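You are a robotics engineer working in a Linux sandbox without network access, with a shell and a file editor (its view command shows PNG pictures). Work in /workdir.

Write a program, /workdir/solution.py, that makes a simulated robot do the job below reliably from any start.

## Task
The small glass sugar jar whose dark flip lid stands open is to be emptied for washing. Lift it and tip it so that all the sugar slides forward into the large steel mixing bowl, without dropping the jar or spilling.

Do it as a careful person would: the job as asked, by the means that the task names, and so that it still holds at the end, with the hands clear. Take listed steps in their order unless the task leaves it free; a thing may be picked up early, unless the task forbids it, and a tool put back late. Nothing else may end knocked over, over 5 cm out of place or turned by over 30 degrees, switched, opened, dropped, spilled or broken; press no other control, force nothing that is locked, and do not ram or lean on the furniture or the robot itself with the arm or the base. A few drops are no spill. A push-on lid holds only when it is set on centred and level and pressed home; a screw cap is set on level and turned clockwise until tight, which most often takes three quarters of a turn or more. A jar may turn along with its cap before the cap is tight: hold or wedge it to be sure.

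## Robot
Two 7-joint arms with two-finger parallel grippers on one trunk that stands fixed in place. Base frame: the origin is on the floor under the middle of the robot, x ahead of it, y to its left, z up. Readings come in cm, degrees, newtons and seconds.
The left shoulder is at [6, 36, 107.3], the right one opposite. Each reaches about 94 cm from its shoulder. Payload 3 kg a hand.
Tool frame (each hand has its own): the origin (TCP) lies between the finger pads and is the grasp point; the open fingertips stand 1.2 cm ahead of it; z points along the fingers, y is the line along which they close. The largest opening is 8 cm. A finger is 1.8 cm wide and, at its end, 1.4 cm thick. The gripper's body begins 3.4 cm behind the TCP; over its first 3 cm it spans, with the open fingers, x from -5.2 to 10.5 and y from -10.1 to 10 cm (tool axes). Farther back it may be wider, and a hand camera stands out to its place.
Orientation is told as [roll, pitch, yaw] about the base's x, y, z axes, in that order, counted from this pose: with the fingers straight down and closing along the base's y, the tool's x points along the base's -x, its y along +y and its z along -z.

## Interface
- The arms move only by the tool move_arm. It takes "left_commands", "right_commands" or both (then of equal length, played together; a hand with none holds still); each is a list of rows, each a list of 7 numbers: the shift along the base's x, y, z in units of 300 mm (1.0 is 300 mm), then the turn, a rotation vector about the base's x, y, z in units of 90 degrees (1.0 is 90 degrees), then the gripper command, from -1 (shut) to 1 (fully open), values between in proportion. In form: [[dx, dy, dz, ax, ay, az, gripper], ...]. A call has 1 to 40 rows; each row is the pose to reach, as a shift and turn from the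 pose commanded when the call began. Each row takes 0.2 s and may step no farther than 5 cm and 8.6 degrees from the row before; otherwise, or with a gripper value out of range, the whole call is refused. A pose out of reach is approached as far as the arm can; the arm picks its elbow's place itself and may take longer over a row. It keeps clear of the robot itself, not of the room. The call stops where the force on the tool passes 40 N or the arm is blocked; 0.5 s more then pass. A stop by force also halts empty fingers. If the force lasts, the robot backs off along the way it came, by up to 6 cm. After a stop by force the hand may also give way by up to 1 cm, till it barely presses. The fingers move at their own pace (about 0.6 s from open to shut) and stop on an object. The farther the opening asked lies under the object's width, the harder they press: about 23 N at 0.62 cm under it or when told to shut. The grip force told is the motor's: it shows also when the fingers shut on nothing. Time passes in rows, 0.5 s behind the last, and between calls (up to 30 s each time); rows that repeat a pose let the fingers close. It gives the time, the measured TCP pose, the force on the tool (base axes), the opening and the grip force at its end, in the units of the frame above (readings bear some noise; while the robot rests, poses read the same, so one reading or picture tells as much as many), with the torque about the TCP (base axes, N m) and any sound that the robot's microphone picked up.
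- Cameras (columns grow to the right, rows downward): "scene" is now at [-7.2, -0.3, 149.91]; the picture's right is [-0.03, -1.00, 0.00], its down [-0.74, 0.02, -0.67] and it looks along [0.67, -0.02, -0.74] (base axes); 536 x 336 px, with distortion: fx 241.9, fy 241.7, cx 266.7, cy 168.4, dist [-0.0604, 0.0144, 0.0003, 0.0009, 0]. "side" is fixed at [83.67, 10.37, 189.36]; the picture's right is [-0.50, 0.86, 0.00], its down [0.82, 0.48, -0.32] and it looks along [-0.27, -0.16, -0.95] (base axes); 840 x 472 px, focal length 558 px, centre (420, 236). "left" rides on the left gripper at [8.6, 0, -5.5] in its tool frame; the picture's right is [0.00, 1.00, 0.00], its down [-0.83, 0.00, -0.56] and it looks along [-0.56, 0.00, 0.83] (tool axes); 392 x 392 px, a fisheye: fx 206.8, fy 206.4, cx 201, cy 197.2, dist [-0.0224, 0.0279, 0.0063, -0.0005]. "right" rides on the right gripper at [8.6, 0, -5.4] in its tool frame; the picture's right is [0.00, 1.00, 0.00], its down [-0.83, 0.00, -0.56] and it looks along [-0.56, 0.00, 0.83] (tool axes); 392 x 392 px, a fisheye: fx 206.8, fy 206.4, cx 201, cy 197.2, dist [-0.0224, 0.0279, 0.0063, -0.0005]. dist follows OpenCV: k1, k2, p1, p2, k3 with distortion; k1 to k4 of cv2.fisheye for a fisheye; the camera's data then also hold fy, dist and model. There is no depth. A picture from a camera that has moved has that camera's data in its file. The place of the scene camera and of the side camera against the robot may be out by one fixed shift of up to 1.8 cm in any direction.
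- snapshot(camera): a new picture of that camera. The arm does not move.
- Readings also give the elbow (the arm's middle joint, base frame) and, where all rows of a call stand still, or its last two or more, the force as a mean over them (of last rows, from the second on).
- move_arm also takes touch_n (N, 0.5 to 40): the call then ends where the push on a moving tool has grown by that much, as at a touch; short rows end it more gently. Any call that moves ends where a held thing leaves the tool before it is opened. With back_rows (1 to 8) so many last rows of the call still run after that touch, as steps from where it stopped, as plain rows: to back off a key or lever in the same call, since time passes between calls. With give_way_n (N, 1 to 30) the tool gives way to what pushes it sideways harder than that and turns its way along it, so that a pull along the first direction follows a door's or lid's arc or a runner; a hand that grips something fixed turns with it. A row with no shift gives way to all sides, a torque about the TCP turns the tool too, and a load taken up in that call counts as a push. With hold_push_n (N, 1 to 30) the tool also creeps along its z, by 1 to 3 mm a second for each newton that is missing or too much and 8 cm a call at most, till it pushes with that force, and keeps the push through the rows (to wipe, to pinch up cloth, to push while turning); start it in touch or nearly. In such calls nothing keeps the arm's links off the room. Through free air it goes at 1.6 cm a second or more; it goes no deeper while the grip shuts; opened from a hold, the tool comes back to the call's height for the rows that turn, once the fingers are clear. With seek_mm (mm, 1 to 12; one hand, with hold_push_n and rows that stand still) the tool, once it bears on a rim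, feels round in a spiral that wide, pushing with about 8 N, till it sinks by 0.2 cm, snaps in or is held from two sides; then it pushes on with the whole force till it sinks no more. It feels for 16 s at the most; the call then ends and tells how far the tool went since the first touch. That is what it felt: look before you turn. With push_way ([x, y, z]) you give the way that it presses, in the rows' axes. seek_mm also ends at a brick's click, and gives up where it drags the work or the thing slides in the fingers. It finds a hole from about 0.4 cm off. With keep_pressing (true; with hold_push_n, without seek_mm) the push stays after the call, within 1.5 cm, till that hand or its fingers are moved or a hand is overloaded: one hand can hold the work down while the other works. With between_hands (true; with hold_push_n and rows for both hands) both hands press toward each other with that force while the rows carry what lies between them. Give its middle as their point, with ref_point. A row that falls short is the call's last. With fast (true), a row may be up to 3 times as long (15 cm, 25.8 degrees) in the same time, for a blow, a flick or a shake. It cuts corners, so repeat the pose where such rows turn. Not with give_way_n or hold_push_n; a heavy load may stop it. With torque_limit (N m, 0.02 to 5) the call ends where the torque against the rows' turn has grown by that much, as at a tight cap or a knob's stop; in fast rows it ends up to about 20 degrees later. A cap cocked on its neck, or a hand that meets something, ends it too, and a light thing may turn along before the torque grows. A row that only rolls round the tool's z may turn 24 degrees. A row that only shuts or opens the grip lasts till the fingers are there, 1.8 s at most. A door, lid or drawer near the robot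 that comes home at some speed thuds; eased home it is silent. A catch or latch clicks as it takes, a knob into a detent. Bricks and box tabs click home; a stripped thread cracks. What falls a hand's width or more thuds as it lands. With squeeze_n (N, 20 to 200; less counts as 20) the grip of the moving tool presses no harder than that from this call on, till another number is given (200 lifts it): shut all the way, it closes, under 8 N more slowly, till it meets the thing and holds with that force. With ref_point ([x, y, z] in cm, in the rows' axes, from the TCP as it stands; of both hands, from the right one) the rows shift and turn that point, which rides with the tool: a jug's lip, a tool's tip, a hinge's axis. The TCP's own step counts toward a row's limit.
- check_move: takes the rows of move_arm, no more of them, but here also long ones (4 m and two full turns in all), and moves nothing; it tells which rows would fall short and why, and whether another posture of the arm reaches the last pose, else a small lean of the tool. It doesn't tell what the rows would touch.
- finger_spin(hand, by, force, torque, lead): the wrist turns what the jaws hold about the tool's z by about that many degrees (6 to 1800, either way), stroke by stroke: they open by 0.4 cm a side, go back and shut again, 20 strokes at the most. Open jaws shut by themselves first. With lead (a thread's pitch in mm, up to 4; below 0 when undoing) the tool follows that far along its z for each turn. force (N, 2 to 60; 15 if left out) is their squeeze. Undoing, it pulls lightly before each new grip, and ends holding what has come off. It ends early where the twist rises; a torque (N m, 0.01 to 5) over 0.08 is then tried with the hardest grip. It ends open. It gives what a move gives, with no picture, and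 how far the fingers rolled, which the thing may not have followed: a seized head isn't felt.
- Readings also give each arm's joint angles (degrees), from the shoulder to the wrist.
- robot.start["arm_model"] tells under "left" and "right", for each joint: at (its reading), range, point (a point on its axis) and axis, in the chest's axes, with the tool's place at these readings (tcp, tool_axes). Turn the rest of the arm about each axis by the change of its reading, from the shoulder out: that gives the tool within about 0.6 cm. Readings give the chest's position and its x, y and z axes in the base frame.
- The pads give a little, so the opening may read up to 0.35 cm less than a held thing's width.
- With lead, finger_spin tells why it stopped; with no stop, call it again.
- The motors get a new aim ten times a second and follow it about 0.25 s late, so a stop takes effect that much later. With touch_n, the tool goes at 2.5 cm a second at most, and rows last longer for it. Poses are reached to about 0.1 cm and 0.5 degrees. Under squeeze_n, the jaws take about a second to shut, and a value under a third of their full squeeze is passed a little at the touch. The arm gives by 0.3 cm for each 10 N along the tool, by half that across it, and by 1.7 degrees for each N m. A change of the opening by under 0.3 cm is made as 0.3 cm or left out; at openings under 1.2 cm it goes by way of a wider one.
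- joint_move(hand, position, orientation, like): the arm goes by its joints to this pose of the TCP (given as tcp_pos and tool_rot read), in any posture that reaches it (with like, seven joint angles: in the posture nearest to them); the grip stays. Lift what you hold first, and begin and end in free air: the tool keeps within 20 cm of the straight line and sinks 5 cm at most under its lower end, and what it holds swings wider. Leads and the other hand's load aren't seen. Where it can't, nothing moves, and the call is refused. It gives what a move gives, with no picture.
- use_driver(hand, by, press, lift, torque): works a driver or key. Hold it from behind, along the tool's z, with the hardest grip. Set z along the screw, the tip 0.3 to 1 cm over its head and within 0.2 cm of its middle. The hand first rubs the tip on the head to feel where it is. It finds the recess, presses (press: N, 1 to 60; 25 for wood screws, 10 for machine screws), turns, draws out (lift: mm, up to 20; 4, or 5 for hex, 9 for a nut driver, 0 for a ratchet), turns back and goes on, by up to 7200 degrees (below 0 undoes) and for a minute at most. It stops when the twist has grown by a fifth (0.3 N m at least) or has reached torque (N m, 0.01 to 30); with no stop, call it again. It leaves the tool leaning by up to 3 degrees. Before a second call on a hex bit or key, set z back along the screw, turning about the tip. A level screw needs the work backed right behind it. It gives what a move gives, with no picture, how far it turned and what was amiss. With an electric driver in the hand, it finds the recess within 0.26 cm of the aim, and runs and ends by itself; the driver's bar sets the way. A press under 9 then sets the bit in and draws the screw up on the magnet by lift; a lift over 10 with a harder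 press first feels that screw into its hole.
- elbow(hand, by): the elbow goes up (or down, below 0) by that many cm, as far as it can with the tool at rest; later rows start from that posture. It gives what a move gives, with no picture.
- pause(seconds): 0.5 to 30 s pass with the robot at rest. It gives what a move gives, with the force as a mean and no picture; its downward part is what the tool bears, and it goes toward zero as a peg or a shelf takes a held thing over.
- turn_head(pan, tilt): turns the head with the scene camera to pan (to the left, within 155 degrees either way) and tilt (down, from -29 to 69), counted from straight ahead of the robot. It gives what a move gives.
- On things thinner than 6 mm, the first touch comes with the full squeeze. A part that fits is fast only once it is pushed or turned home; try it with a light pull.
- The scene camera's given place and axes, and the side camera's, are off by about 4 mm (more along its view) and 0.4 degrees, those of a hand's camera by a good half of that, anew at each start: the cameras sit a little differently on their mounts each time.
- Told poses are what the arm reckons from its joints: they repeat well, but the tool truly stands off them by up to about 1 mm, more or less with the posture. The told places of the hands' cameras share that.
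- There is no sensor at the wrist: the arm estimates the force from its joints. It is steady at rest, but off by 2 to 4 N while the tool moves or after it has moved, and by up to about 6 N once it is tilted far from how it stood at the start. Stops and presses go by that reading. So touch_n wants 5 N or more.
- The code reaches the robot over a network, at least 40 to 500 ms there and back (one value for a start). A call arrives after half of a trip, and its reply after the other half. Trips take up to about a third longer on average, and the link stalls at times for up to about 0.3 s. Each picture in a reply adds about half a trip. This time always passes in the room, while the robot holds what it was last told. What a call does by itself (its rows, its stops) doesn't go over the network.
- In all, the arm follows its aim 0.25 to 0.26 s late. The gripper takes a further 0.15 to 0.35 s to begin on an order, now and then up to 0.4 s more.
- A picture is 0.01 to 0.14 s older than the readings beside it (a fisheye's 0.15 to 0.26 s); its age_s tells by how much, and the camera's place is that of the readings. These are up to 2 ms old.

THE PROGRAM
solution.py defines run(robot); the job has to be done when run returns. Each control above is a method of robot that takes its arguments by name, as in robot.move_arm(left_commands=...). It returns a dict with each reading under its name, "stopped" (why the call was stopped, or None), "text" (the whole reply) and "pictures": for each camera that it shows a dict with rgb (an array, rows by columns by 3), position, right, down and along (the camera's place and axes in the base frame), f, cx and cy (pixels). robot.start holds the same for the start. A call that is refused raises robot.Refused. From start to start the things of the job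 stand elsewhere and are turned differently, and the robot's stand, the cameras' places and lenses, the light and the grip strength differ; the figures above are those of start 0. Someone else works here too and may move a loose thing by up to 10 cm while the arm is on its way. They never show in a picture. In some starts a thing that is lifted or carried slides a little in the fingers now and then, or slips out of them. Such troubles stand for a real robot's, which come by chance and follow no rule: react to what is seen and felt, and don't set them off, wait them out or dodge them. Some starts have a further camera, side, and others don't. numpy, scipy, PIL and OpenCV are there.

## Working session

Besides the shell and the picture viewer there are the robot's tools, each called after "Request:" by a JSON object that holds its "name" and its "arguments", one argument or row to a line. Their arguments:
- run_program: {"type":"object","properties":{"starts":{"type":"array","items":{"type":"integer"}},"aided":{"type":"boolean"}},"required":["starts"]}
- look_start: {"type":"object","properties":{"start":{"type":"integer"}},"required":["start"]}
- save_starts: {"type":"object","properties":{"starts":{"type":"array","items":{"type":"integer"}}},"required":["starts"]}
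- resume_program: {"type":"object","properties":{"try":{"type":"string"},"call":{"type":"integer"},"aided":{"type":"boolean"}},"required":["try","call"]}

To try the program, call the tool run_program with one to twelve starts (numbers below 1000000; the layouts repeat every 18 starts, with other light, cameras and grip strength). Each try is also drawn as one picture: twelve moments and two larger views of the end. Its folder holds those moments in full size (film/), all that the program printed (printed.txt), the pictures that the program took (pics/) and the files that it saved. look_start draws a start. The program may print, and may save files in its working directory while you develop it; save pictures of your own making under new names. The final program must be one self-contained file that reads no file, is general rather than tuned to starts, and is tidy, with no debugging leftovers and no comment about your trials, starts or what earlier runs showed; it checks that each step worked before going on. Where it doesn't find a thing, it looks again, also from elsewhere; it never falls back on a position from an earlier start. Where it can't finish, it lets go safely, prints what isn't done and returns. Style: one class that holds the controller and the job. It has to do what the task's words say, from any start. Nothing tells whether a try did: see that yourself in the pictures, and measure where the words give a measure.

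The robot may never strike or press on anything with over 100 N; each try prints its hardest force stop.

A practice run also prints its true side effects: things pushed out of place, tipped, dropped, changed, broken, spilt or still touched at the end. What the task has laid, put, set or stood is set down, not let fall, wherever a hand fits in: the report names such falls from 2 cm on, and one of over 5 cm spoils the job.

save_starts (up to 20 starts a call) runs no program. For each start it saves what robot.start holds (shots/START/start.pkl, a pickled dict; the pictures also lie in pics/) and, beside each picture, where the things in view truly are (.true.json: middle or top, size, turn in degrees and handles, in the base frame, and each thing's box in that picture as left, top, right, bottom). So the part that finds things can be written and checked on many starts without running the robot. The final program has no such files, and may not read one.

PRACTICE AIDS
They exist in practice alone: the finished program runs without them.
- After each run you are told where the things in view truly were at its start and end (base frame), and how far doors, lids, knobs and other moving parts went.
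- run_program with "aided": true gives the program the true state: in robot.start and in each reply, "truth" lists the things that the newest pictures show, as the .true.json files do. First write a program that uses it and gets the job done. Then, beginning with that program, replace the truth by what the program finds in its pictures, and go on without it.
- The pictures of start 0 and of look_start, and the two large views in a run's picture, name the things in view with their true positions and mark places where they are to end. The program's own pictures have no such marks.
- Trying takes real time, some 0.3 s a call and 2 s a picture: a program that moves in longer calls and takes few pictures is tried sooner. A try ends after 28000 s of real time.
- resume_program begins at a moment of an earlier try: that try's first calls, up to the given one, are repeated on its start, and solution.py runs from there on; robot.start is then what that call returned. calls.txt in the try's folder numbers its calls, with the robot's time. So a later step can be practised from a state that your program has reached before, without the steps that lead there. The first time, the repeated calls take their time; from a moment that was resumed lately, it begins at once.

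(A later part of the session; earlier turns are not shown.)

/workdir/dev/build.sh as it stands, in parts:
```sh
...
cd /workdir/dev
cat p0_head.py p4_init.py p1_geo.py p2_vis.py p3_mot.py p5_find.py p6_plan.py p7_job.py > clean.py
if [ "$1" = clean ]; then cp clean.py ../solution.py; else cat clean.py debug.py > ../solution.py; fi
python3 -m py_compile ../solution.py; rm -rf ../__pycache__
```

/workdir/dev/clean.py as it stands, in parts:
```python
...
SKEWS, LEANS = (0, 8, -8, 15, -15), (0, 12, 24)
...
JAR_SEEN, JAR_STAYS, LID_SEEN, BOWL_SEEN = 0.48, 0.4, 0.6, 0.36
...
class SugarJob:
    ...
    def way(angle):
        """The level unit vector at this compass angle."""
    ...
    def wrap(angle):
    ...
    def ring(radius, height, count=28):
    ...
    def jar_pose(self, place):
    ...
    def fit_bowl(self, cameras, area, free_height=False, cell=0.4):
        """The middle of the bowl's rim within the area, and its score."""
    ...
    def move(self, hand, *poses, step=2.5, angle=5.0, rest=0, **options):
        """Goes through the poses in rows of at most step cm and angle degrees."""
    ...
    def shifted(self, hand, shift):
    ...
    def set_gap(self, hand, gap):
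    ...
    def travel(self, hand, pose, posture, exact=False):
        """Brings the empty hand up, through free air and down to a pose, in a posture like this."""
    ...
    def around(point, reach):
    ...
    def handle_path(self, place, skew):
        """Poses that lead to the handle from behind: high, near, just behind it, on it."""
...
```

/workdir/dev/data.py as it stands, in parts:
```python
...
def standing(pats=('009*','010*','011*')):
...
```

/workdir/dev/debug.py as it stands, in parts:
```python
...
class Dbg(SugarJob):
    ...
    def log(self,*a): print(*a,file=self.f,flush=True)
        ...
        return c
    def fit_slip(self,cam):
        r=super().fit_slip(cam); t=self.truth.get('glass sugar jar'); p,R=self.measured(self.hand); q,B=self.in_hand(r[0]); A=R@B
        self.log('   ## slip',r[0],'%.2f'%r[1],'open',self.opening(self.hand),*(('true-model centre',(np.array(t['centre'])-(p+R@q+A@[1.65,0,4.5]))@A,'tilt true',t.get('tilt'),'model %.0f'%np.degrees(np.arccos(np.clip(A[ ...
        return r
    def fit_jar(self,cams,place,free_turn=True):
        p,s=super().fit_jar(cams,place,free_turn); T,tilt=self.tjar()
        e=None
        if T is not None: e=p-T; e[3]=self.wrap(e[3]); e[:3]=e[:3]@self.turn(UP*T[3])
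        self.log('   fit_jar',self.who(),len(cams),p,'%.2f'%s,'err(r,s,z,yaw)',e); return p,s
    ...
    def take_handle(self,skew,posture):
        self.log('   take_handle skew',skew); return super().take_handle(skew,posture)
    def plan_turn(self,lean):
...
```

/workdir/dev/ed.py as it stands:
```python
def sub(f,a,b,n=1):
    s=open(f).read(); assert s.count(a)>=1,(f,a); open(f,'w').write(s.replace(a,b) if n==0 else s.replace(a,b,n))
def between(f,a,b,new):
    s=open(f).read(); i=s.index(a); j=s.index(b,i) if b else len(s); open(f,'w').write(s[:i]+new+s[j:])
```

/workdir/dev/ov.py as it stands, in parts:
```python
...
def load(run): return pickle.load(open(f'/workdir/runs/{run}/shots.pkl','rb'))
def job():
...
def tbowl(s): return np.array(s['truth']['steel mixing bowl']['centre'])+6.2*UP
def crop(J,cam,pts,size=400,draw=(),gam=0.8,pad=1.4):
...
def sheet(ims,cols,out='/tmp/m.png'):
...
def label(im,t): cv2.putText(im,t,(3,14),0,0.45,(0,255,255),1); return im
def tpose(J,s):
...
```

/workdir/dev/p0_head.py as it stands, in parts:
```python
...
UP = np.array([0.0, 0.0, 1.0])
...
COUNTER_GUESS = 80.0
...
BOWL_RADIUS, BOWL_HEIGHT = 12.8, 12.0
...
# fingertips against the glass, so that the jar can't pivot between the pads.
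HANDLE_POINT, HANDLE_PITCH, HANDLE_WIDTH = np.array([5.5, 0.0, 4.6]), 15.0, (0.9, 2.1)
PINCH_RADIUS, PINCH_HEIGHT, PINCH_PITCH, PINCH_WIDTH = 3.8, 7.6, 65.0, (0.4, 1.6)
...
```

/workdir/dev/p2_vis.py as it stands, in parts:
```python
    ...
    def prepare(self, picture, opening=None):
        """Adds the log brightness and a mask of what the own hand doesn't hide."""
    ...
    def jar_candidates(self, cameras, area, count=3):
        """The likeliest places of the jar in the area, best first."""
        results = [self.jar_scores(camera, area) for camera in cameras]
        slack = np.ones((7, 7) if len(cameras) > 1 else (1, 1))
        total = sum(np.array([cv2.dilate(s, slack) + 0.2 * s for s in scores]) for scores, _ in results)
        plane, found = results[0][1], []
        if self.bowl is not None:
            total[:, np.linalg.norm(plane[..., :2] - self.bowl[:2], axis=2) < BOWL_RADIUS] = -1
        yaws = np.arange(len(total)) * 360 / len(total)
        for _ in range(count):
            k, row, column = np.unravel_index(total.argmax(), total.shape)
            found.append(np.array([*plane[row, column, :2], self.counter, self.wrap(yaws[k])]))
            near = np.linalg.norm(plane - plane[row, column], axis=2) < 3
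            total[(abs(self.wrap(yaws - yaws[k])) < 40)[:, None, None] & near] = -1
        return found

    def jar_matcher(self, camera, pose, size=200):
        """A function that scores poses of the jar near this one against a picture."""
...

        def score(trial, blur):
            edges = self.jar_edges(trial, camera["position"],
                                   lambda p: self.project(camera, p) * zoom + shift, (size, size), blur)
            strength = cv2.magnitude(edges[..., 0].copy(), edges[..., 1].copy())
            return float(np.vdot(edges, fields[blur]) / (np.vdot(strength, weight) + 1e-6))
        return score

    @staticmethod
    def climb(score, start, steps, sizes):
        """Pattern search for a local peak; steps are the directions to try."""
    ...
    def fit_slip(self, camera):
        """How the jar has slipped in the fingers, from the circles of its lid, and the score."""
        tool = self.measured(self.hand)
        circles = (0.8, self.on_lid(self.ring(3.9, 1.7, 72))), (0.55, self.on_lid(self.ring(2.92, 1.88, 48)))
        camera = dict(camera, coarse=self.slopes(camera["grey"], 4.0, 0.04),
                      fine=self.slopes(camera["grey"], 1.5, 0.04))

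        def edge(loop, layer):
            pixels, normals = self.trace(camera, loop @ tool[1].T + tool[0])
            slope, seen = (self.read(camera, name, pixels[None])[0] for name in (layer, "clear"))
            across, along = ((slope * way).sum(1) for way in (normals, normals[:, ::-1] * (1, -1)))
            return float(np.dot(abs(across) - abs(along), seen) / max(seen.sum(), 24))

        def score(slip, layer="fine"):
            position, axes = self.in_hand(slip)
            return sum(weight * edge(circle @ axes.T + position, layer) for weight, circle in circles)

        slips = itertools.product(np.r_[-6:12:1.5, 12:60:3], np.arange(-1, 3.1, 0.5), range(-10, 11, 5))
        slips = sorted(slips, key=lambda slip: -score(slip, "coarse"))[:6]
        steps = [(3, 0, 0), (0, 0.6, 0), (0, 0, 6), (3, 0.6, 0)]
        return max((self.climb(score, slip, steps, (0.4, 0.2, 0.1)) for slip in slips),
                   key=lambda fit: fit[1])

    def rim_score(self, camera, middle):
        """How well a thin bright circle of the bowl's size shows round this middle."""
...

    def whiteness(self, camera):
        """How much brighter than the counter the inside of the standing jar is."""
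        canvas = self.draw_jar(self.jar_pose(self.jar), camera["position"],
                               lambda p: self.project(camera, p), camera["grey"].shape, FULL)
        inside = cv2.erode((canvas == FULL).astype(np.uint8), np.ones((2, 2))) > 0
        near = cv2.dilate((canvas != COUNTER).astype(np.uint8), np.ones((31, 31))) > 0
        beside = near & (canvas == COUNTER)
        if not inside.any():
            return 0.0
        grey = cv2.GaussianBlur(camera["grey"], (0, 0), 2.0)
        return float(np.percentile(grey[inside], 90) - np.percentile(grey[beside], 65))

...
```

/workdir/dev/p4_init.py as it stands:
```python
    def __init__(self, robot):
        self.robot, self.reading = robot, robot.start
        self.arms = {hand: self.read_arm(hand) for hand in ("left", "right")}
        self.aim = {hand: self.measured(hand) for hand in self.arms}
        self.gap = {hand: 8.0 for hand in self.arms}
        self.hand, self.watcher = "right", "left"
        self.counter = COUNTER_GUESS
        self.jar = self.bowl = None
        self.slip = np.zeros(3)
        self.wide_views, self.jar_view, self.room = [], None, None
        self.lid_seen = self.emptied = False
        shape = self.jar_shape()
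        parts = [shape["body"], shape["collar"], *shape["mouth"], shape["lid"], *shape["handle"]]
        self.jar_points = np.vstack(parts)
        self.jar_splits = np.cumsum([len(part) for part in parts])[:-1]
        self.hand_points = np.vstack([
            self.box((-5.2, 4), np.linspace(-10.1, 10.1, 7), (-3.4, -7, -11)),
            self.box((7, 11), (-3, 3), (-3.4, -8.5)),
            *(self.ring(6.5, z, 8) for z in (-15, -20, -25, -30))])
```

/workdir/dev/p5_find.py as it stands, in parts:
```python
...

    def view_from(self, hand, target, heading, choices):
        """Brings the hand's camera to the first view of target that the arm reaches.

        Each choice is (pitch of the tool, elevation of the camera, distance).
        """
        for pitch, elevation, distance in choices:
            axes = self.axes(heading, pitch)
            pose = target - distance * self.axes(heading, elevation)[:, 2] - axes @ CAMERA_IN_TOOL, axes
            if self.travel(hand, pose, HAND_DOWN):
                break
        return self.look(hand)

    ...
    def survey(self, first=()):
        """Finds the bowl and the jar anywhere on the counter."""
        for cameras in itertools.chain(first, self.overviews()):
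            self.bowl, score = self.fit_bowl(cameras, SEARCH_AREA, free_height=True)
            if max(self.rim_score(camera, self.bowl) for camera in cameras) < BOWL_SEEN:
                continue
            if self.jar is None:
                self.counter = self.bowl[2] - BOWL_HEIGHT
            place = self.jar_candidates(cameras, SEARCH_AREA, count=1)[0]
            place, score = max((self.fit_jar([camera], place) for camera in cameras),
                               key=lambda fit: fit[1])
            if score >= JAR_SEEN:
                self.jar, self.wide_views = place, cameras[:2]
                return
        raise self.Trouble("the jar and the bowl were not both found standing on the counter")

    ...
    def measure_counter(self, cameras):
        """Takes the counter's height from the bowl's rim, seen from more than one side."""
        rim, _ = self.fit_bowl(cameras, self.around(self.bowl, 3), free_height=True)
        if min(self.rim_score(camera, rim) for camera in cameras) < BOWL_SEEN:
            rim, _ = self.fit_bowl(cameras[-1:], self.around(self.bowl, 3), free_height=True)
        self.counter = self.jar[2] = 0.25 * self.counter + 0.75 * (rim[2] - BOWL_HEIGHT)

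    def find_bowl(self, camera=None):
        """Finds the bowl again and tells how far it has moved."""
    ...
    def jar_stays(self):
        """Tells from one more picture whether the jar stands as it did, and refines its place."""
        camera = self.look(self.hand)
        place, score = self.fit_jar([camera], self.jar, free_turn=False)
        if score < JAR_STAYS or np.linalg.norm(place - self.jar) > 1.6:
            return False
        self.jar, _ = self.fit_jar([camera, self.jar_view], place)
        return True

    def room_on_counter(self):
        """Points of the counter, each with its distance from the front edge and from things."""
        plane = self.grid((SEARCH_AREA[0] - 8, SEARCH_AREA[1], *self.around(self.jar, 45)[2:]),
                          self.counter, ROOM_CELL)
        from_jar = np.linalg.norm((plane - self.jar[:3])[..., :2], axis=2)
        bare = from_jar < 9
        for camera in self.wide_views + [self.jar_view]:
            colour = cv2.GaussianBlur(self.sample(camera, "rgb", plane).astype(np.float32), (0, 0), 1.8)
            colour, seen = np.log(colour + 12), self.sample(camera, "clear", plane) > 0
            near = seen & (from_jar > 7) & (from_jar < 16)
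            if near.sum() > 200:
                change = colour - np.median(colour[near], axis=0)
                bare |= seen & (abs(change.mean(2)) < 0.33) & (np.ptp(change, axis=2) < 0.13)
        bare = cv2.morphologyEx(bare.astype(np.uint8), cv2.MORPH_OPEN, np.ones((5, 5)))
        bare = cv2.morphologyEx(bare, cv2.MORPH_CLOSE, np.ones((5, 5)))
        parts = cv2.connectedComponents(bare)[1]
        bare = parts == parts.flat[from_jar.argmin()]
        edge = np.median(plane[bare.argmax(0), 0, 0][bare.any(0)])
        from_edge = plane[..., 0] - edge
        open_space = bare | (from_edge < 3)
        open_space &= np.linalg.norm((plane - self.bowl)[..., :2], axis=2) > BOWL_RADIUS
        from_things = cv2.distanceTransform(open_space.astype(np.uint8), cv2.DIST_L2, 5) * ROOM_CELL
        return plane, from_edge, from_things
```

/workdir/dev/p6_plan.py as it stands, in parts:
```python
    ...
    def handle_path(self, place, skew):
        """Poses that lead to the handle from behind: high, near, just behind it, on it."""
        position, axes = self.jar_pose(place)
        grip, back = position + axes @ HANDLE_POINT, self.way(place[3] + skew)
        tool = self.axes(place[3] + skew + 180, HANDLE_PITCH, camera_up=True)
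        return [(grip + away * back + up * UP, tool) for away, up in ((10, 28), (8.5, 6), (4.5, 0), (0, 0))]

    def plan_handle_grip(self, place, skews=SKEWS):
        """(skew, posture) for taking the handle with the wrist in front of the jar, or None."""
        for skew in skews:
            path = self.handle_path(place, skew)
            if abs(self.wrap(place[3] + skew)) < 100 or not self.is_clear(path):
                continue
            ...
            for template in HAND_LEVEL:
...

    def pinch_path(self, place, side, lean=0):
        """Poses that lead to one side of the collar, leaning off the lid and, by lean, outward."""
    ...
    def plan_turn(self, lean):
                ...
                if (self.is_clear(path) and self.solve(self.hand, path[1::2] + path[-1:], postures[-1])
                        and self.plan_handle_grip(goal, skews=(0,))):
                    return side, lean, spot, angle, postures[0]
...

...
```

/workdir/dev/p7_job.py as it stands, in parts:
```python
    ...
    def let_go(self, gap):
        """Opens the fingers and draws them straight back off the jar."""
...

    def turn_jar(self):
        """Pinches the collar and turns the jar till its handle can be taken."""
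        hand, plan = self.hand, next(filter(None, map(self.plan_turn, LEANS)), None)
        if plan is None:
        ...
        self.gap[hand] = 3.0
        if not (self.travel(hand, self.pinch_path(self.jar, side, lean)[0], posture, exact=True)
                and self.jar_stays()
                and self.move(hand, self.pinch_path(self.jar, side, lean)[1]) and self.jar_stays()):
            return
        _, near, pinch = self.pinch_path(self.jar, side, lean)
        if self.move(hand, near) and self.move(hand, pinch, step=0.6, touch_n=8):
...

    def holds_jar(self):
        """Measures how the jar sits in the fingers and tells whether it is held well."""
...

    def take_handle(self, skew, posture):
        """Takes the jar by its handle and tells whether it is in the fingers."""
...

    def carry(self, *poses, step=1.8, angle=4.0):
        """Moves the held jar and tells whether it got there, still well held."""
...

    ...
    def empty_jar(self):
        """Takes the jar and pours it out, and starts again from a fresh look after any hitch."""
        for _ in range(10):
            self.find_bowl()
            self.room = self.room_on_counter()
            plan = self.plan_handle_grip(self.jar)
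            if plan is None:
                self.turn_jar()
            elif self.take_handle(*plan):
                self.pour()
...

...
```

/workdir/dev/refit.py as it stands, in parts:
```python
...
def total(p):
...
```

View /tmp/m.png

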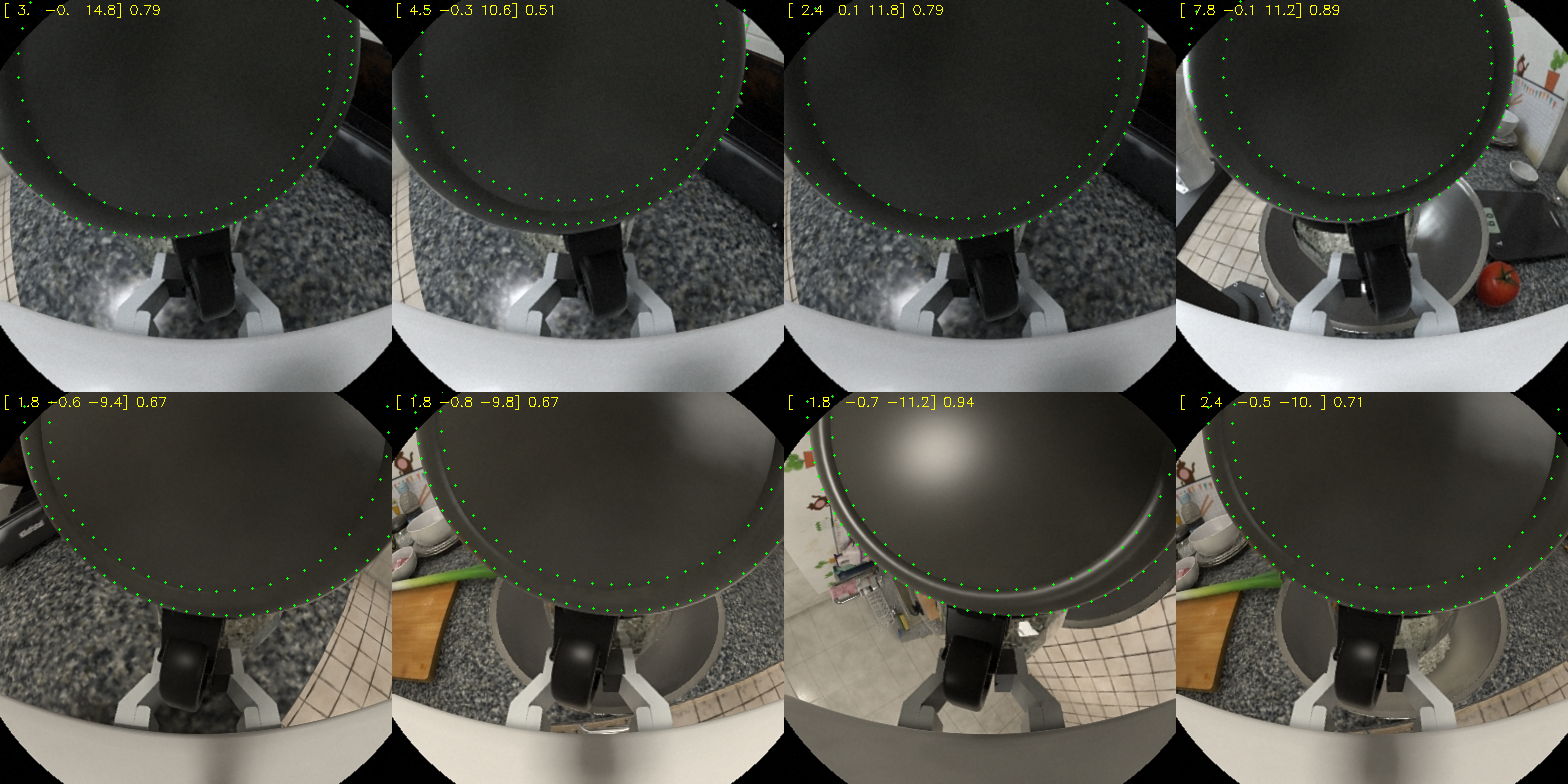

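```bash
cd /workdir/dev; python3 - <<'E'
from ed import *
between('p2_vis.py','    def fit_jar(','    def fit_slip(','''    def fit_jar(self, cameras, place, free_turn=True, free_height=False):
        """The standing jar's place that matches the pictures best, and its score."""
        matchers = [self.jar_matcher(camera, self.jar_pose(place)) for camera in cameras]
        steps = [(1, 0, 0, 0), (0, 1, 0, 0)]
        if free_turn:
            steps += [(0, 0, 0, 10), (*self.way(place[3] - 90) * 0.8, 10)]
        if free_height:
            sight = place[:3] + 8 * UP - cameras[0]["position"]
            steps += [(0, 0, 1, 0), (*sight / np.linalg.norm(sight), 0)]
        for blur, sizes in ((3.0, (0.8, 0.4)), (1.3, (0.2, 0.1))):
            place, top = self.climb(lambda p: np.mean([m(self.jar_pose(p), blur) for m in matchers]),
                                    place, steps, sizes)
        place[3] = self.wrap(place[3])
        return place, top

''')
sub('p2_vis.py','''        slips = itertools.product(np.r_[-6:12:1.5, 12:60:3], np.arange(-1, 3.1, 0.5), range(-10, 11, 5))
        slips = sorted(slips, key=lambda slip: -score(slip, "coarse"))[:6]
''','''        slips = itertools.product(np.r_[-6:12:1.5, 12:60:3], np.arange(-1, 3.1, 0.5), range(-20, 21, 5))
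        slips = [self.slip] + sorted(slips, key=lambda slip: -score(slip, "coarse"))[:6]
''')
sub('p4_init.py','        self.counter = COUNTER_GUESS\n','        self.counter, self.heights = COUNTER_GUESS, {}\n')
sub('p5_find.py','''            if self.jar is None:
                self.counter = self.bowl[2] - BOWL_HEIGHT
''','''            self.note_height("overview", self.bowl[2] - BOWL_HEIGHT)
''')
sub('p5_find.py','''    def view_from(''','''    def note_height(self, source, height):
        """The counter's height is the mean of what the different cameras make of it."""
        self.heights[source] = height
        self.counter = float(np.mean(list(self.heights.values())))

    def view_from(''')
sub('p5_find.py','''        self.counter = self.jar[2] = 0.25 * self.counter + 0.75 * (rim[2] - BOWL_HEIGHT)
''','''        self.note_height("bowl", rim[2] - BOWL_HEIGHT)
''')
sub('p5_find.py','''        self.jar, _ = self.fit_jar([camera, self.jar_view], place)
''','''        both = [camera, self.jar_view]
        self.note_height("jar", self.fit_jar(both, place, free_height=True)[0][2])
        place[2] = self.counter
        self.jar, _ = self.fit_jar(both, place)
''')
between('p7_job.py','    def take_handle(','    def carry(','''    def enter_handle(self, skew):
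        """Brings the open fingers round the handle, a little higher if the hand meets the counter."""
        hand = self.hand
        _, _, entry, (grip, axes) = self.handle_path(self.jar, skew)
        back = self.way(self.jar[3] + skew)
        if not self.move(hand, (entry[0] + 2.5 * UP, axes), step=1.5):
            return False
        if not self.move(hand, entry, (grip + 1.2 * back, axes), step=0.45, touch_n=8):
            self.move(hand, self.shifted(hand, 0.7 * UP))
            grip[2] = self.aim[hand][0][2]
            if (grip[2] > self.counter + HANDLE_POINT[2] + 1.6
                    or not self.move(hand, (grip + 1.2 * back, axes), step=0.5, touch_n=10)):
                return False
        self.set_gap(hand, 2.3)
        self.move(hand, (grip - 0.5 * back, axes), step=0.4, touch_n=12)
        return True

    def take_handle(self, skew, posture):
        """Takes the jar by its handle and tells whether it is in the fingers."""
        hand = self.hand
        self.gap[hand] = 4.5
        if not (self.travel(hand, self.handle_path(self.jar, skew)[0], posture, exact=True)
                and self.jar_stays()
                and self.move(hand, self.handle_path(self.jar, skew)[1]) and self.jar_stays()):
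            return False
        if self.enter_handle(skew):
            self.set_gap(hand, 0.0)
            self.slip = np.array([0.0, 0.0, -skew])
            if self.holds_jar():
                return True
        self.let_go(4.5)
        return False

''')
sub('p0_head.py','np.array([5.5, 0.0, 4.6])','np.array([5.5, 0.0, 4.7])')
sub('debug.py','''    def fit_jar(self,cams,place,free_turn=True):
        p,s=super().fit_jar(cams,place,free_turn)''','''    def fit_jar(self,cams,place,**k):
        p,s=super().fit_jar(cams,place,**k)''')
sub('debug.py',"self.log('   take_handle skew',skew);","self.log('   take_handle skew',skew,{k:round(v,2) for k,v in self.heights.items()});")
E
./build.sh; cat > t_h.py <<'E'
from ov import *
import time
D=pickle.load(open('/tmp/standing.pkl','rb')); J=job(); np.set_printoptions(precision=2,suppress=True,linewidth=200); R={}; rng=np.random.default_rng(0)
for s in D:
    J.emptied=s['emptied']; cam=J.prepare(s['cam'],s['opening']); P,A=tpose(J,s); yaw=s['truth']['glass sugar jar']['yaw']
    if s['kind']=='inspect':
        J.heights={}; J.note_height('a',80+rng.normal(0,.29)); J.note_height('b',80+rng.normal(0,.3))
        J.jar,_=J.fit_jar([cam],np.r_[P[:2],J.counter,yaw]); J.jar_view=cam; i=0; continue
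    i+=1; J.look=lambda n:cam; ok=J.jar_stays()
    R.setdefault(s['kind']+str(min(i,2)),[]).append([ok,*((J.jar[:3]-P)@A),J.wrap(J.jar[3]-yaw),J.heights['jar']-80])
for k,v in R.items():
    v=np.array(v); print(k,len(v),'\n  mean',v.mean(0),'\n  std ',v.std(0),'\n  min ',v.min(0),'\n  max ',v.max(0))
J=job()
for run in('012_start27','012_start28'):
    J.slip=np.zeros(3); o=[]; t=time.process_time()
    for s in load(run):
        if s['who'].startswith('holds_jar'):
            J.measured=lambda h:s['tool']; J.slip,sc=J.fit_slip(J.prepare(s['cam'],s['opening'])); o.append('%s %.2f'%(J.slip.round(0)[[0,2]],sc))
    print(run,*o,'%.1fs each'%((time.process_time()-t)/len(o)))
E
python3 t_h.py
```

```text
Traceback (most recent call last):
  File "/workdir/dev/t_h.py", line 10, in <module>
    R.setdefault(s['kind']+str(min(i,2)),[]).append([ok,*((J.jar[:3]-P)@A),J.wrap(J.jar[3]-yaw),J.heights['jar']-80])
                                                                                                ~~~~~~~~~^^^^^^^
KeyError: 'jar'
```

```bash
cd /workdir/dev; sed -i "s/J.heights\['jar'\]-80\])/J.heights.get('jar',80)-80])\n    if not ok: q,sc=J.fit_jar([cam],J.jar,free_turn=False); print('REJ',s['run'],s['kind'],i,(J.jar[:3]-P)@A,(q[:3]-P)@A,'%.2f'%sc)/" t_h.py; python3 t_h.py
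```

```text
REJ 009_start0 handle 1 [ 0.52 -0.38  0.11] [ 1.12 -0.32  0.11] 0.19
pinch1 14 
  mean [ 1.   -0.03 -0.17  0.03  0.14 -0.06] 
  std  [0.   0.3  0.14 0.16 1.06 0.22] 
  min  [ 1.   -0.49 -0.38 -0.29 -2.   -0.4 ] 
  max  [1.   0.42 0.1  0.28 2.   0.31]
pinch2 13 
  mean [ 1.    0.03 -0.18  0.11 -0.08  0.21] 
  std  [0.   0.28 0.18 0.17 0.83 0.2 ] 
  min  [ 1.   -0.45 -0.48 -0.19 -1.   -0.14] 
  max  [1.   0.52 0.14 0.36 2.   0.47]
handle1 32 
  mean [ 0.97  0.04 -0.06  0.13 -0.31  0.31] 
  std  [0.17 0.24 0.19 0.19 1.29 0.42] 
  min  [ 0.   -0.68 -0.48 -0.35 -3.   -0.58] 
  max  [1.   0.52 0.27 0.57 2.   1.07]
handle2 32 
  mean [ 1.    0.11 -0.    0.09 -0.59  0.19] 
  std  [0.   0.19 0.21 0.16 1.82 0.3 ] 
  min  [ 1.   -0.23 -0.47 -0.28 -4.   -0.58] 
  max  [1.   0.48 0.4  0.5  3.   0.93]
012_start27 [ 2. 14.] 0.76 [ 4. 14.] 0.79 [ 2. 11.] 0.81 [ 3. 13.] 0.80 [ 5. 12.] 0.76 [ 8. 11.] 0.89 [ 9. 14.] 0.72 [10. 12.] 0.70 [ 9. 13.] 0.88 [ 8. 12.] 0.85 [ 8. 12.] 0.69 0.6s each
012_start28 [ 1. -9.] 0.66 [  1. -10.] 0.66 [ 1. -9.] 0.76 [ 1. -9.] 0.68 [  2. -11.] 0.82 [  2. -11.] 0.93 [ 3. -9.] 1.00 [  2. -10.] 0.71 [ 2. -9.] 0.78 0.6s each
```

```bash
cd /workdir/dev; python3 - <<'E'
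from ed import *
between('p2_vis.py','''        for blur, sizes in ((3.0, (0.8, 0.4)), (1.3, (0.2, 0.1))):
            place, top = self.climb(lambda p: np.mean([m(self.jar_pose''','''        place[3] = self.wrap(place[3])''','''
        def score(trial, blur):
            return np.mean([matcher(self.jar_pose(trial), blur) for matcher in matchers])

        near = np.linspace(-1.4, 1.4, 5)
        place = max((place + (x, y, 0, 0) for x in near for y in near), key=lambda p: score(p, 3.0))
        for blur, sizes in ((3.0, (0.8, 0.4)), (1.3, (0.2, 0.1))):
            place, top = self.climb(lambda p: score(p, blur), place, steps, sizes)
''')
sub('p5_find.py','''        if score < JAR_STAYS or np.linalg.norm(place - self.jar) > 1.6:
''','''        leeway = 1.2 + 0.03 * np.linalg.norm(place[:3] - camera["position"])
        if score < JAR_STAYS or np.linalg.norm(place - self.jar) > leeway:
''')
sub('p7_job.py','''        for _ in range(10):
            self.find_bowl()
            self.room = self.room_on_counter()
            plan = self.plan_handle_grip(self.jar)
            if plan is None:
                self.turn_jar()
''','''        for attempt in range(10):
            self.find_bowl()
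            self.room = self.room_on_counter()
            plan = self.plan_handle_grip(self.jar, np.roll(SKEWS, -(attempt // 2)))
            if plan is None:
                self.turn_jar(np.roll(LEANS, -(attempt // 2)))
''')
sub('p7_job.py','"""Takes the jar and pours it out, and starts again from a fresh look after any hitch."""','"""Takes the jar and pours it out; after a hitch, looks afresh and comes from another angle."""')
sub('p7_job.py','def turn_jar(self):','def turn_jar(self, leans):')
sub('p7_job.py','map(self.plan_turn, LEANS)','map(self.plan_turn, leans)')
sub('p6_plan.py','def plan_handle_grip(self, place, skews=SKEWS)','def plan_handle_grip(self, place, skews)')
sub('p6_plan.py','self.plan_handle_grip(goal, skews=(0,))','self.plan_handle_grip(goal, (0,))')
E
./build.sh; sed -i 's/^J=job()$/raise SystemExit/' t_h.py; (python3 t_h.py > /tmp/a.txt & python3 t_seq.py > /tmp/b.txt 2>&1; wait); cat /tmp/a.txt; tail -n 25 /tmp/b.txt
```

```text
pinch1 14 
  mean [ 1.   -0.03 -0.17  0.03  0.21 -0.04] 
  std  [0.   0.29 0.15 0.16 1.15 0.18] 
  min  [ 1.   -0.46 -0.39 -0.29 -2.   -0.26] 
  max  [1.   0.42 0.1  0.27 2.   0.28]
pinch2 13 
  mean [ 1.    0.01 -0.19  0.12  0.    0.25] 
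  std  [0.   0.3  0.19 0.16 0.88 0.14] 
  min  [ 1.   -0.51 -0.56 -0.15 -1.   -0.  ] 
  max  [1.   0.52 0.12 0.36 2.   0.43]
handle1 32 
  mean [ 1.    0.03 -0.06  0.12 -0.38  0.29] 
  std  [0.   0.2  0.19 0.21 1.27 0.47] 
  min  [ 1.   -0.45 -0.46 -0.42 -3.   -0.99] 
  max  [1.   0.36 0.27 0.55 2.   1.07]
handle2 32 
  mean [ 1.    0.1   0.    0.09 -0.53  0.18] 
  std  [0.   0.19 0.22 0.18 1.87 0.35] 
  min  [ 1.   -0.23 -0.42 -0.43 -5.   -1.02] 
  max  [1.   0.42 0.46 0.49 4.   0.93]
inspect 46 
  mean [ 0.07 -0.03 -0.28  0.77  0.56  0.95] 
  min  [-0.54 -0.52 -2.    0.59  0.32  0.74] 
  max  [0.52 0.47 1.   0.85 0.72 1.  ]
pinch1 14 
  mean [ 0.03 -0.14  0.36  0.74  0.74  0.25  0.23  0.09 -0.04 -0.36] 
  min  [-0.44 -0.36 -1.    0.65  0.62  0.    0.12 -0.43 -0.26 -2.  ] 
  max  [0.53 0.21 2.   0.81 0.8  0.45 0.31 0.73 0.2  1.  ]
pinch2 13 
  mean [ 0.1  -0.12 -0.08  0.63  0.62  0.56  0.1   0.48  0.2   0.38] 
  min  [-0.51 -0.39 -2.    0.55  0.49  0.    0.   -0.33 -0.27 -1.  ] 
  max  [0.6  0.23 3.   0.68 0.68 1.2  0.27 1.49 0.93 2.  ]
handle1 32 
  mean [-0.03 -0.02 -0.41  0.55  0.7   0.55  0.17 -0.19 -0.13 -0.25] 
  min  [-0.49 -0.52 -4.    0.33  0.53  0.2   0.   -0.76 -0.42 -2.  ] 
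  max  [0.42 0.26 2.   0.78 0.8  1.08 0.27 0.26 0.18 1.  ]
handle2 32 
  mean [ 0.03  0.01 -0.59  0.6   0.67  0.29  0.17 -0.2  -0.02 -0.41] 
  min  [-0.31 -0.5  -4.    0.49  0.54  0.    0.   -0.64 -0.36 -4.  ] 
  max  [0.41 0.34 3.   0.74 0.75 1.08 0.26 0.44 0.26 2.  ]
inspect-empty 30 
  mean [ 0.1   0.06 -0.4   0.72 -0.02 -0.05] 
  min  [-0.34 -0.52 -3.    0.54 -0.23 -0.56] 
  max  [0.58 0.4  1.   0.8  0.16 0.25]
```

```bash
cd /workdir/dev; grep -n -B1 -A2 -E 'fit_bowl.* 0\.[0-3][0-9] err' ../runs/011_start19/log.txt | cut -c1-150; python3 - <<'E'
from ov import *
J=job(); S=[s for s in load('011_start19') if 'find_bowl' in s['who']]
ims=[]
for s in S:
    cam=J.prepare(s['cam'],s['opening']); T=tbowl(s); J.counter=s['counter']; p,sc=J.fit_bowl([cam],J.around(s['bowl'],14))
    ims.append(label(crop(J,cam,T+J.ring(13,0),300,draw=[(p+J.ring(12.8,0,40),(0,255,0))],pad=1.6),'%s %.2f cz %.1f'%(s['name'],sc,s['counter'])))
sheet(ims,5)
E
```

```text
6-2 6.6 move_ l travel<view_from<watch_bowl [ 62.3  14.8 116.8] F [-0.7, 1.3, -0.9] o 7.99 0.1 q [ 15   4   5 101   0  71   0] 
7:   fit_bowl [76.6  2.4 91.4] 0.15 err [ 7.7 -9.6 -1. ]
8-   fit_bowl [68.6 12.8 91.4] 0.77 err [-0.3  0.8 -1. ]
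9-5 10.0 joint l travel<view_from<watch_bowl [ 57.2  44.2 127.1] F [1.1, 0.5, 4.1] o 7.99 0.0 q [-11  -8  -4 100  13  87 -85] 
```

View /tmp/m.png

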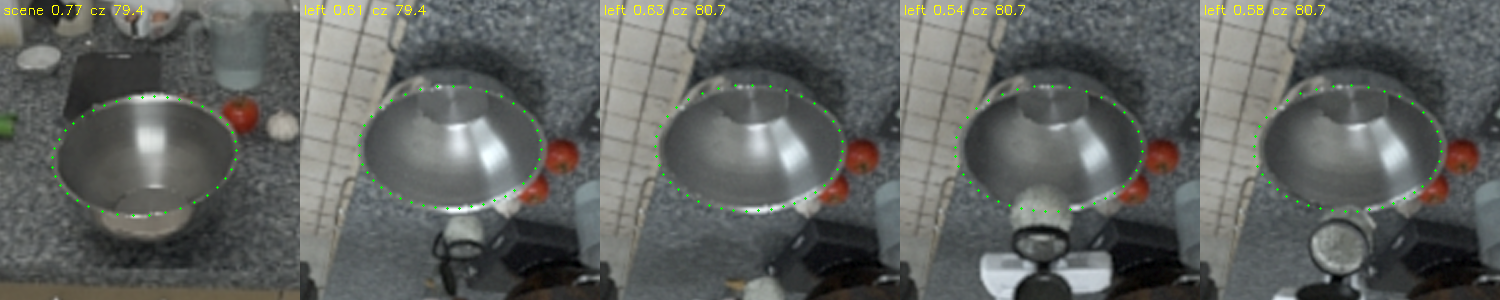

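```bash
cd /workdir/dev; python3 - <<'E'
from ed import *
between('p2_vis.py','''        row, column = np.unravel_index(total.argmax(), total.shape)
        return self.climb(lambda middle''','    def whiteness(','''        plane, fits = plane[reach:-reach, reach:-reach], []
        for _ in range(4):
            peak = plane[np.unravel_index(total.argmax(), total.shape)]
            total[np.linalg.norm(plane - peak, axis=2) < 2] = total.min()
            fits.append(self.climb(lambda middle: np.mean([self.rim_score(c, middle) for c in cameras]),
                                   peak, np.eye(3)[:3 if free_height else 2], (0.8, 0.4, 0.15)))
        return max(fits, key=lambda fit: fit[1])

''')
sub('p6_plan.py','''"""Poses that lead to the handle from behind: high, near, just behind it, on it."""''','''"""Poses that lead to the handle from behind: high, far, near, just behind it, on it."""''')
sub('p6_plan.py','''        return [(grip + away * back + up * UP, tool) for away, up in ((10, 28), (8.5, 6), (4.5, 0), (0, 0))]''',
'''        return [(grip + away * back + up * UP, tool)
                for away, up in ((12, 28), (13, 9), (8.5, 6), (4.5, 0), (0, 0))]''')
sub('p7_job.py','_, _, entry, (grip, axes) = self.handle_path(self.jar, skew)','entry, (grip, axes) = self.handle_path(self.jar, skew)[-2:]')
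between('p7_job.py','''        if not (self.travel(hand, self.handle_path(self.jar, skew)[0]''','''        if self.enter_handle''','''        if not self.travel(hand, self.handle_path(self.jar, skew)[0], posture, exact=True):
            return False
        for stage in range(3):
            if not (self.move(hand, self.handle_path(self.jar, skew)[stage]) and self.all_stays()):
                return False
''')
between('p7_job.py','''        if not (self.travel(hand, self.pinch_path(self.jar, side, lean)[0]''','''        _, near, pinch''','''        if not (self.travel(hand, self.pinch_path(self.jar, side, lean)[0], posture, exact=True)
                and self.all_stays()
                and self.move(hand, self.pinch_path(self.jar, side, lean)[1]) and self.all_stays()):
            return
''')
sub('p5_find.py','''    def room_on_counter(''','''    def all_stays(self):
        return self.find_bowl() < 2 and self.jar_stays()

    def room_on_counter(''')
E
./build.sh; cat > t_bowl.py <<'E'
from ov import *
import glob,time
J=job(); np.set_printoptions(precision=2,suppress=True,linewidth=200); R={}; rng=np.random.default_rng(0); cv2.setNumThreads(1)
for d in sorted(sum((glob.glob('../runs/'+a) for a in('010*','011*','012*')),[])):
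    S=load(d.split('/')[-1]); J.counter=80+rng.normal(0,.4)
    for s in S:
        if s['name']=='right' and not s['who'].startswith('jar_stays'): continue
        cam=J.prepare(s['cam'],s['opening']); T=tbowl(s)
        if s['name']=='right': continue
        near=np.linalg.norm(cam['position']-T)<45
        p,sc=J.fit_bowl([cam],J.around(T+rng.uniform(0,10)*J.way(rng.uniform(0,360)),14))
        q,fs=J.fit_bowl([cam],J.around(T+30*J.way(rng.uniform(0,360)),14))
        R.setdefault((s['name'],bool(near)),[]).append([*(p-T)[:2],sc,fs])
for k,v in R.items():
    v=np.array(v); print(k,len(v),'mean',v.mean(0),'min ',v.min(0),'max ',v.max(0))
E
python3 t_bowl.py
```

```text
('left', True) 51 mean [ 0.32 -0.18  0.73  0.23] min  [ -0.63 -10.06   0.17   0.16] max  [11.09  0.67  0.86  0.33]
('left', False) 153 mean [-0.32 -0.27  0.63  0.22] min  [-0.98 -1.69  0.39  0.16] max  [0.46 0.92 0.82 0.31]
('scene', False) 1 mean [-0.66  0.7   0.77  0.25] min  [-0.66  0.7   0.77  0.25] max  [-0.66  0.7   0.77  0.25]
```

```bash
cd /workdir/dev; ls; cat build.sh; cat mk.sh; wc -l p*.py clean.py
```

```text
build.sh
clean.py
data.py
debug.py
e1.py
e2.py
e3.py
e4.py
ed.py
jm.py
k1.py
k2.py
lib.py
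map1.py
mk.sh
mont.py
old_clean.py
ov.py
p0_head.py
p1_geo.py
p2_vis.py
p3_mot.py
p4_init.py
p5_find.py
p6_plan.py
p7_job.py
rect.py
refit.py
shape.py
side.py
summ.py
t_bowl.py
t_chk.py
t_far.py
t_h.py
t_held.py
t_held2.py
t_lid.py
t_map.py
t_moved.py
t_plan.py
t_room.py
t_seq.py
t_tri.py
t_z.py
x_grip.py
x_lean.py
#!/bin/bash
cd /workdir/dev
cat p0_head.py p4_init.py p1_geo.py p2_vis.py p3_mot.py p5_find.py p6_plan.py p7_job.py > clean.py
if [ "$1" = clean ]; then cp clean.py ../solution.py; else cat clean.py debug.py > ../solution.py; fi
python3 -m py_compile ../solution.py; rm -rf ../__pycache__
#!/bin/bash
# debug build with a test subclass spliced in
cd /workdir/dev; ./build.sh
python3 - "$1" <<'P'
import sys
s=open('/workdir/solution.py').read(); open('/workdir/solution.py','w').write(s.replace('#TEST\n',open(sys.argv[1]).read()+'\n'))
P
python3 -m py_compile ../solution.py; rm -rf ../__pycache__
    50 p0_head.py
    69 p1_geo.py
   287 p2_vis.py
   153 p3_mot.py
    20 p4_init.py
   142 p5_find.py
   116 p6_plan.py
   203 p7_job.py
  1040 clean.py
  2080 total
```

```bash
cd /workdir/dev; cat p0_head.py p4_init.py p1_geo.py
```

```text
"""Empties the glass sugar jar into the steel mixing bowl.

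Lengths are in cm and angles in degrees, in the base frame. A pose is a pair
(position, axes). The jar's place is (x, y, z, yaw): the middle of its foot and
the way its handle points. The bowl's place is the middle of its rim.
"""
import itertools

import cv2
import numpy as np
from scipy.spatial.transform import Rotation

UP = np.array([0.0, 0.0, 1.0])

# The robot. Postures are rough joint angles from which the arm's solver starts.
TOOL_DOWN = np.diag([-1.0, 1.0, -1.0])
CAMERA_IN_TOOL = np.array([8.6, 0.0, -5.4])
CAMERA_LEAN = 34.0
JOINT_MARGIN, LEAST_ELBOW_BEND = 7.0, 36.0
HAND_DOWN = (0, 25, 0, 95, 0, 65, 0)
HAND_LEVEL = ((5, 30, -15, 110, 120, 60, 35), (-5, 30, 15, 110, -120, 60, -35),
              (35, 45, -50, 110, 150, 70, 25), (-35, 45, 50, 110, -150, 70, -25))

# The things.
COUNTER_GUESS = 80.0
SEARCH_AREA = (52.0, 104.0, -58.0, 58.0)
TRAVEL_HEIGHT, ROOM_CELL = 32.0, 0.5
BOWL_RADIUS, BOWL_HEIGHT = 12.8, 12.0
FOOT_RADIUS, COLLAR_RADIUS, MOUTH_RADIUS, MOUTH_HEIGHT = 3.6, 4.1, 3.45, 7.75
LID_MIDDLE, LID_ANGLE = np.array([3.78, 0.0, 13.0]), 85.0

# The grips, in the jar's own frame. The handle is held by its inner bar with the
# fingertips against the glass, so that the jar can't pivot between the pads.
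HANDLE_POINT, HANDLE_PITCH, HANDLE_WIDTH = np.array([5.5, 0.0, 4.7]), 15.0, (0.9, 2.1)
PINCH_RADIUS, PINCH_HEIGHT, PINCH_PITCH, PINCH_WIDTH = 3.8, 7.6, 65.0, (0.4, 1.6)
SKEWS, LEANS = (0, 8, -8, 15, -15), (0, 12, 24)
LIFT_HEIGHT, MOST_NOD, FULL_TILT = BOWL_HEIGHT + 4, 30.0, 150.0

# Grey tones of the jar's model, and the least scores that count as seen.
GLASS, FULL, DARK, LID, COUNTER = 80, 135, 22, 55, 85
JAR_SEEN, JAR_STAYS, LID_SEEN, BOWL_SEEN = 0.48, 0.4, 0.6, 0.36
SUGAR_WHITENESS, SUGAR_GRAIN = 0.25, 1.3


class SugarJob:
    """The controller of the robot and the job that it does."""

    class Trouble(Exception):
        """The job can't go on."""

    def __init__(self, robot):
        self.robot, self.reading = robot, robot.start
        self.arms = {hand: self.read_arm(hand) for hand in ("left", "right")}
        self.aim = {hand: self.measured(hand) for hand in self.arms}
        self.gap = {hand: 8.0 for hand in self.arms}
        self.hand, self.watcher = "right", "left"
        self.counter, self.heights = COUNTER_GUESS, {}
        self.jar = self.bowl = None
        self.slip = np.zeros(3)
        self.wide_views, self.jar_view, self.room = [], None, None
        self.lid_seen = self.emptied = False
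        shape = self.jar_shape()
        parts = [shape["body"], shape["collar"], *shape["mouth"], shape["lid"], *shape["handle"]]
        self.jar_points = np.vstack(parts)
        self.jar_splits = np.cumsum([len(part) for part in parts])[:-1]
        self.hand_points = np.vstack([
            self.box((-5.2, 4), np.linspace(-10.1, 10.1, 7), (-3.4, -7, -11)),
            self.box((7, 11), (-3, 3), (-3.4, -8.5)),
            *(self.ring(6.5, z, 8) for z in (-15, -20, -25, -30))])

    # ---------------------------------------------------------------- geometry

    @staticmethod
    def way(angle):
        """The level unit vector at this compass angle."""
        return np.array([np.cos(np.radians(angle)), np.sin(np.radians(angle)), 0.0])

    @staticmethod
    def bearing(vector):
        return float(np.degrees(np.arctan2(vector[1], vector[0])))

    @staticmethod
    def wrap(angle):
        return (angle + 180.0) % 360.0 - 180.0

    @staticmethod
    def turn(vector):
        """The rotation matrix of a rotation vector in degrees."""
        return cv2.Rodrigues(np.radians(np.asarray(vector, float)))[0]

    @staticmethod
    def twist(to, start):
        """The rotation vector, in degrees, between two sets of axes."""
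        return Rotation.from_matrix(to @ start.T).as_rotvec(degrees=True)

    @staticmethod
    def ring(radius, height, count=28):
        angles = np.linspace(0, 2 * np.pi, count, endpoint=False)
        return np.c_[radius * np.cos(angles), radius * np.sin(angles), np.full(count, height)]

    @staticmethod
    def box(xs, ys, zs):
        return np.array([(x, y, z) for x in xs for y in ys for z in zs], float)

    def axes(self, heading, pitch, camera_up=False):
        """Tool axes with the fingers pointing to heading, pitch below the level."""
        z = self.way(heading) * np.cos(np.radians(pitch)) - UP * np.sin(np.radians(pitch))
        y = self.way(heading + (-90 if camera_up else 90))
        return np.column_stack([np.cross(y, z), y, z])

    def jar_pose(self, place):
        return np.array(place[:3], float), self.turn(UP * place[3])

    def on_lid(self, points):
        """Points given in the frame of the open lid, in the jar's frame."""
        return points @ self.turn([0, LID_ANGLE, 0]).T + LID_MIDDLE

    def in_hand(self, slip):
        """The jar's pose in the tool's frame after a slip of (nod, slide down, swing)."""
        axes = self.axes(180, HANDLE_PITCH, camera_up=True).T @ self.turn([0, -slip[0], slip[2]])
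        return -axes @ (HANDLE_POINT + slip[1] * UP), axes

    def jar_shape(self):
        """The jar as convex point sets, with x toward the handle and z up."""
        lid = np.vstack([self.ring(4.1, 0), self.ring(3.8, 1.6), self.ring(2.95, 2.15)])
        loop = [(4.2, 7.4), (6.15, 7.35), (7.05, 6.85), (7.5, 5.5), (7.15, 3.7), (6.2, 1.7),
                (5.7, 1.2), (5.0, 1.85), (4.9, 5.3), (4.2, 7.0)]
        knots = [self.box((r - 0.1, r + 0.1), (-0.68, 0.68), (z - 0.1, z + 0.1)) for r, z in loop]
        handle = [np.vstack(pair) for pair in zip(knots, knots[1:])]
        return {
            "body": np.vstack([self.ring(3.7, 0.4), self.ring(4.1, 2.2), self.ring(4.0, 3.5),
                               self.ring(3.6, 5.5)]),
            "collar": np.vstack([self.ring(3.9, 6.25), self.ring(COLLAR_RADIUS, 7.6),
                                 self.ring(3.8, MOUTH_HEIGHT)]),
            "mouth": [self.ring(MOUTH_RADIUS, MOUTH_HEIGHT), self.ring(4.0, 6.5)],
            "handle": handle + [self.box((4.0, 5.9), (-0.85, 0.85), (6.95, 9.1))],
            "lid": self.on_lid(lid),
        }
```

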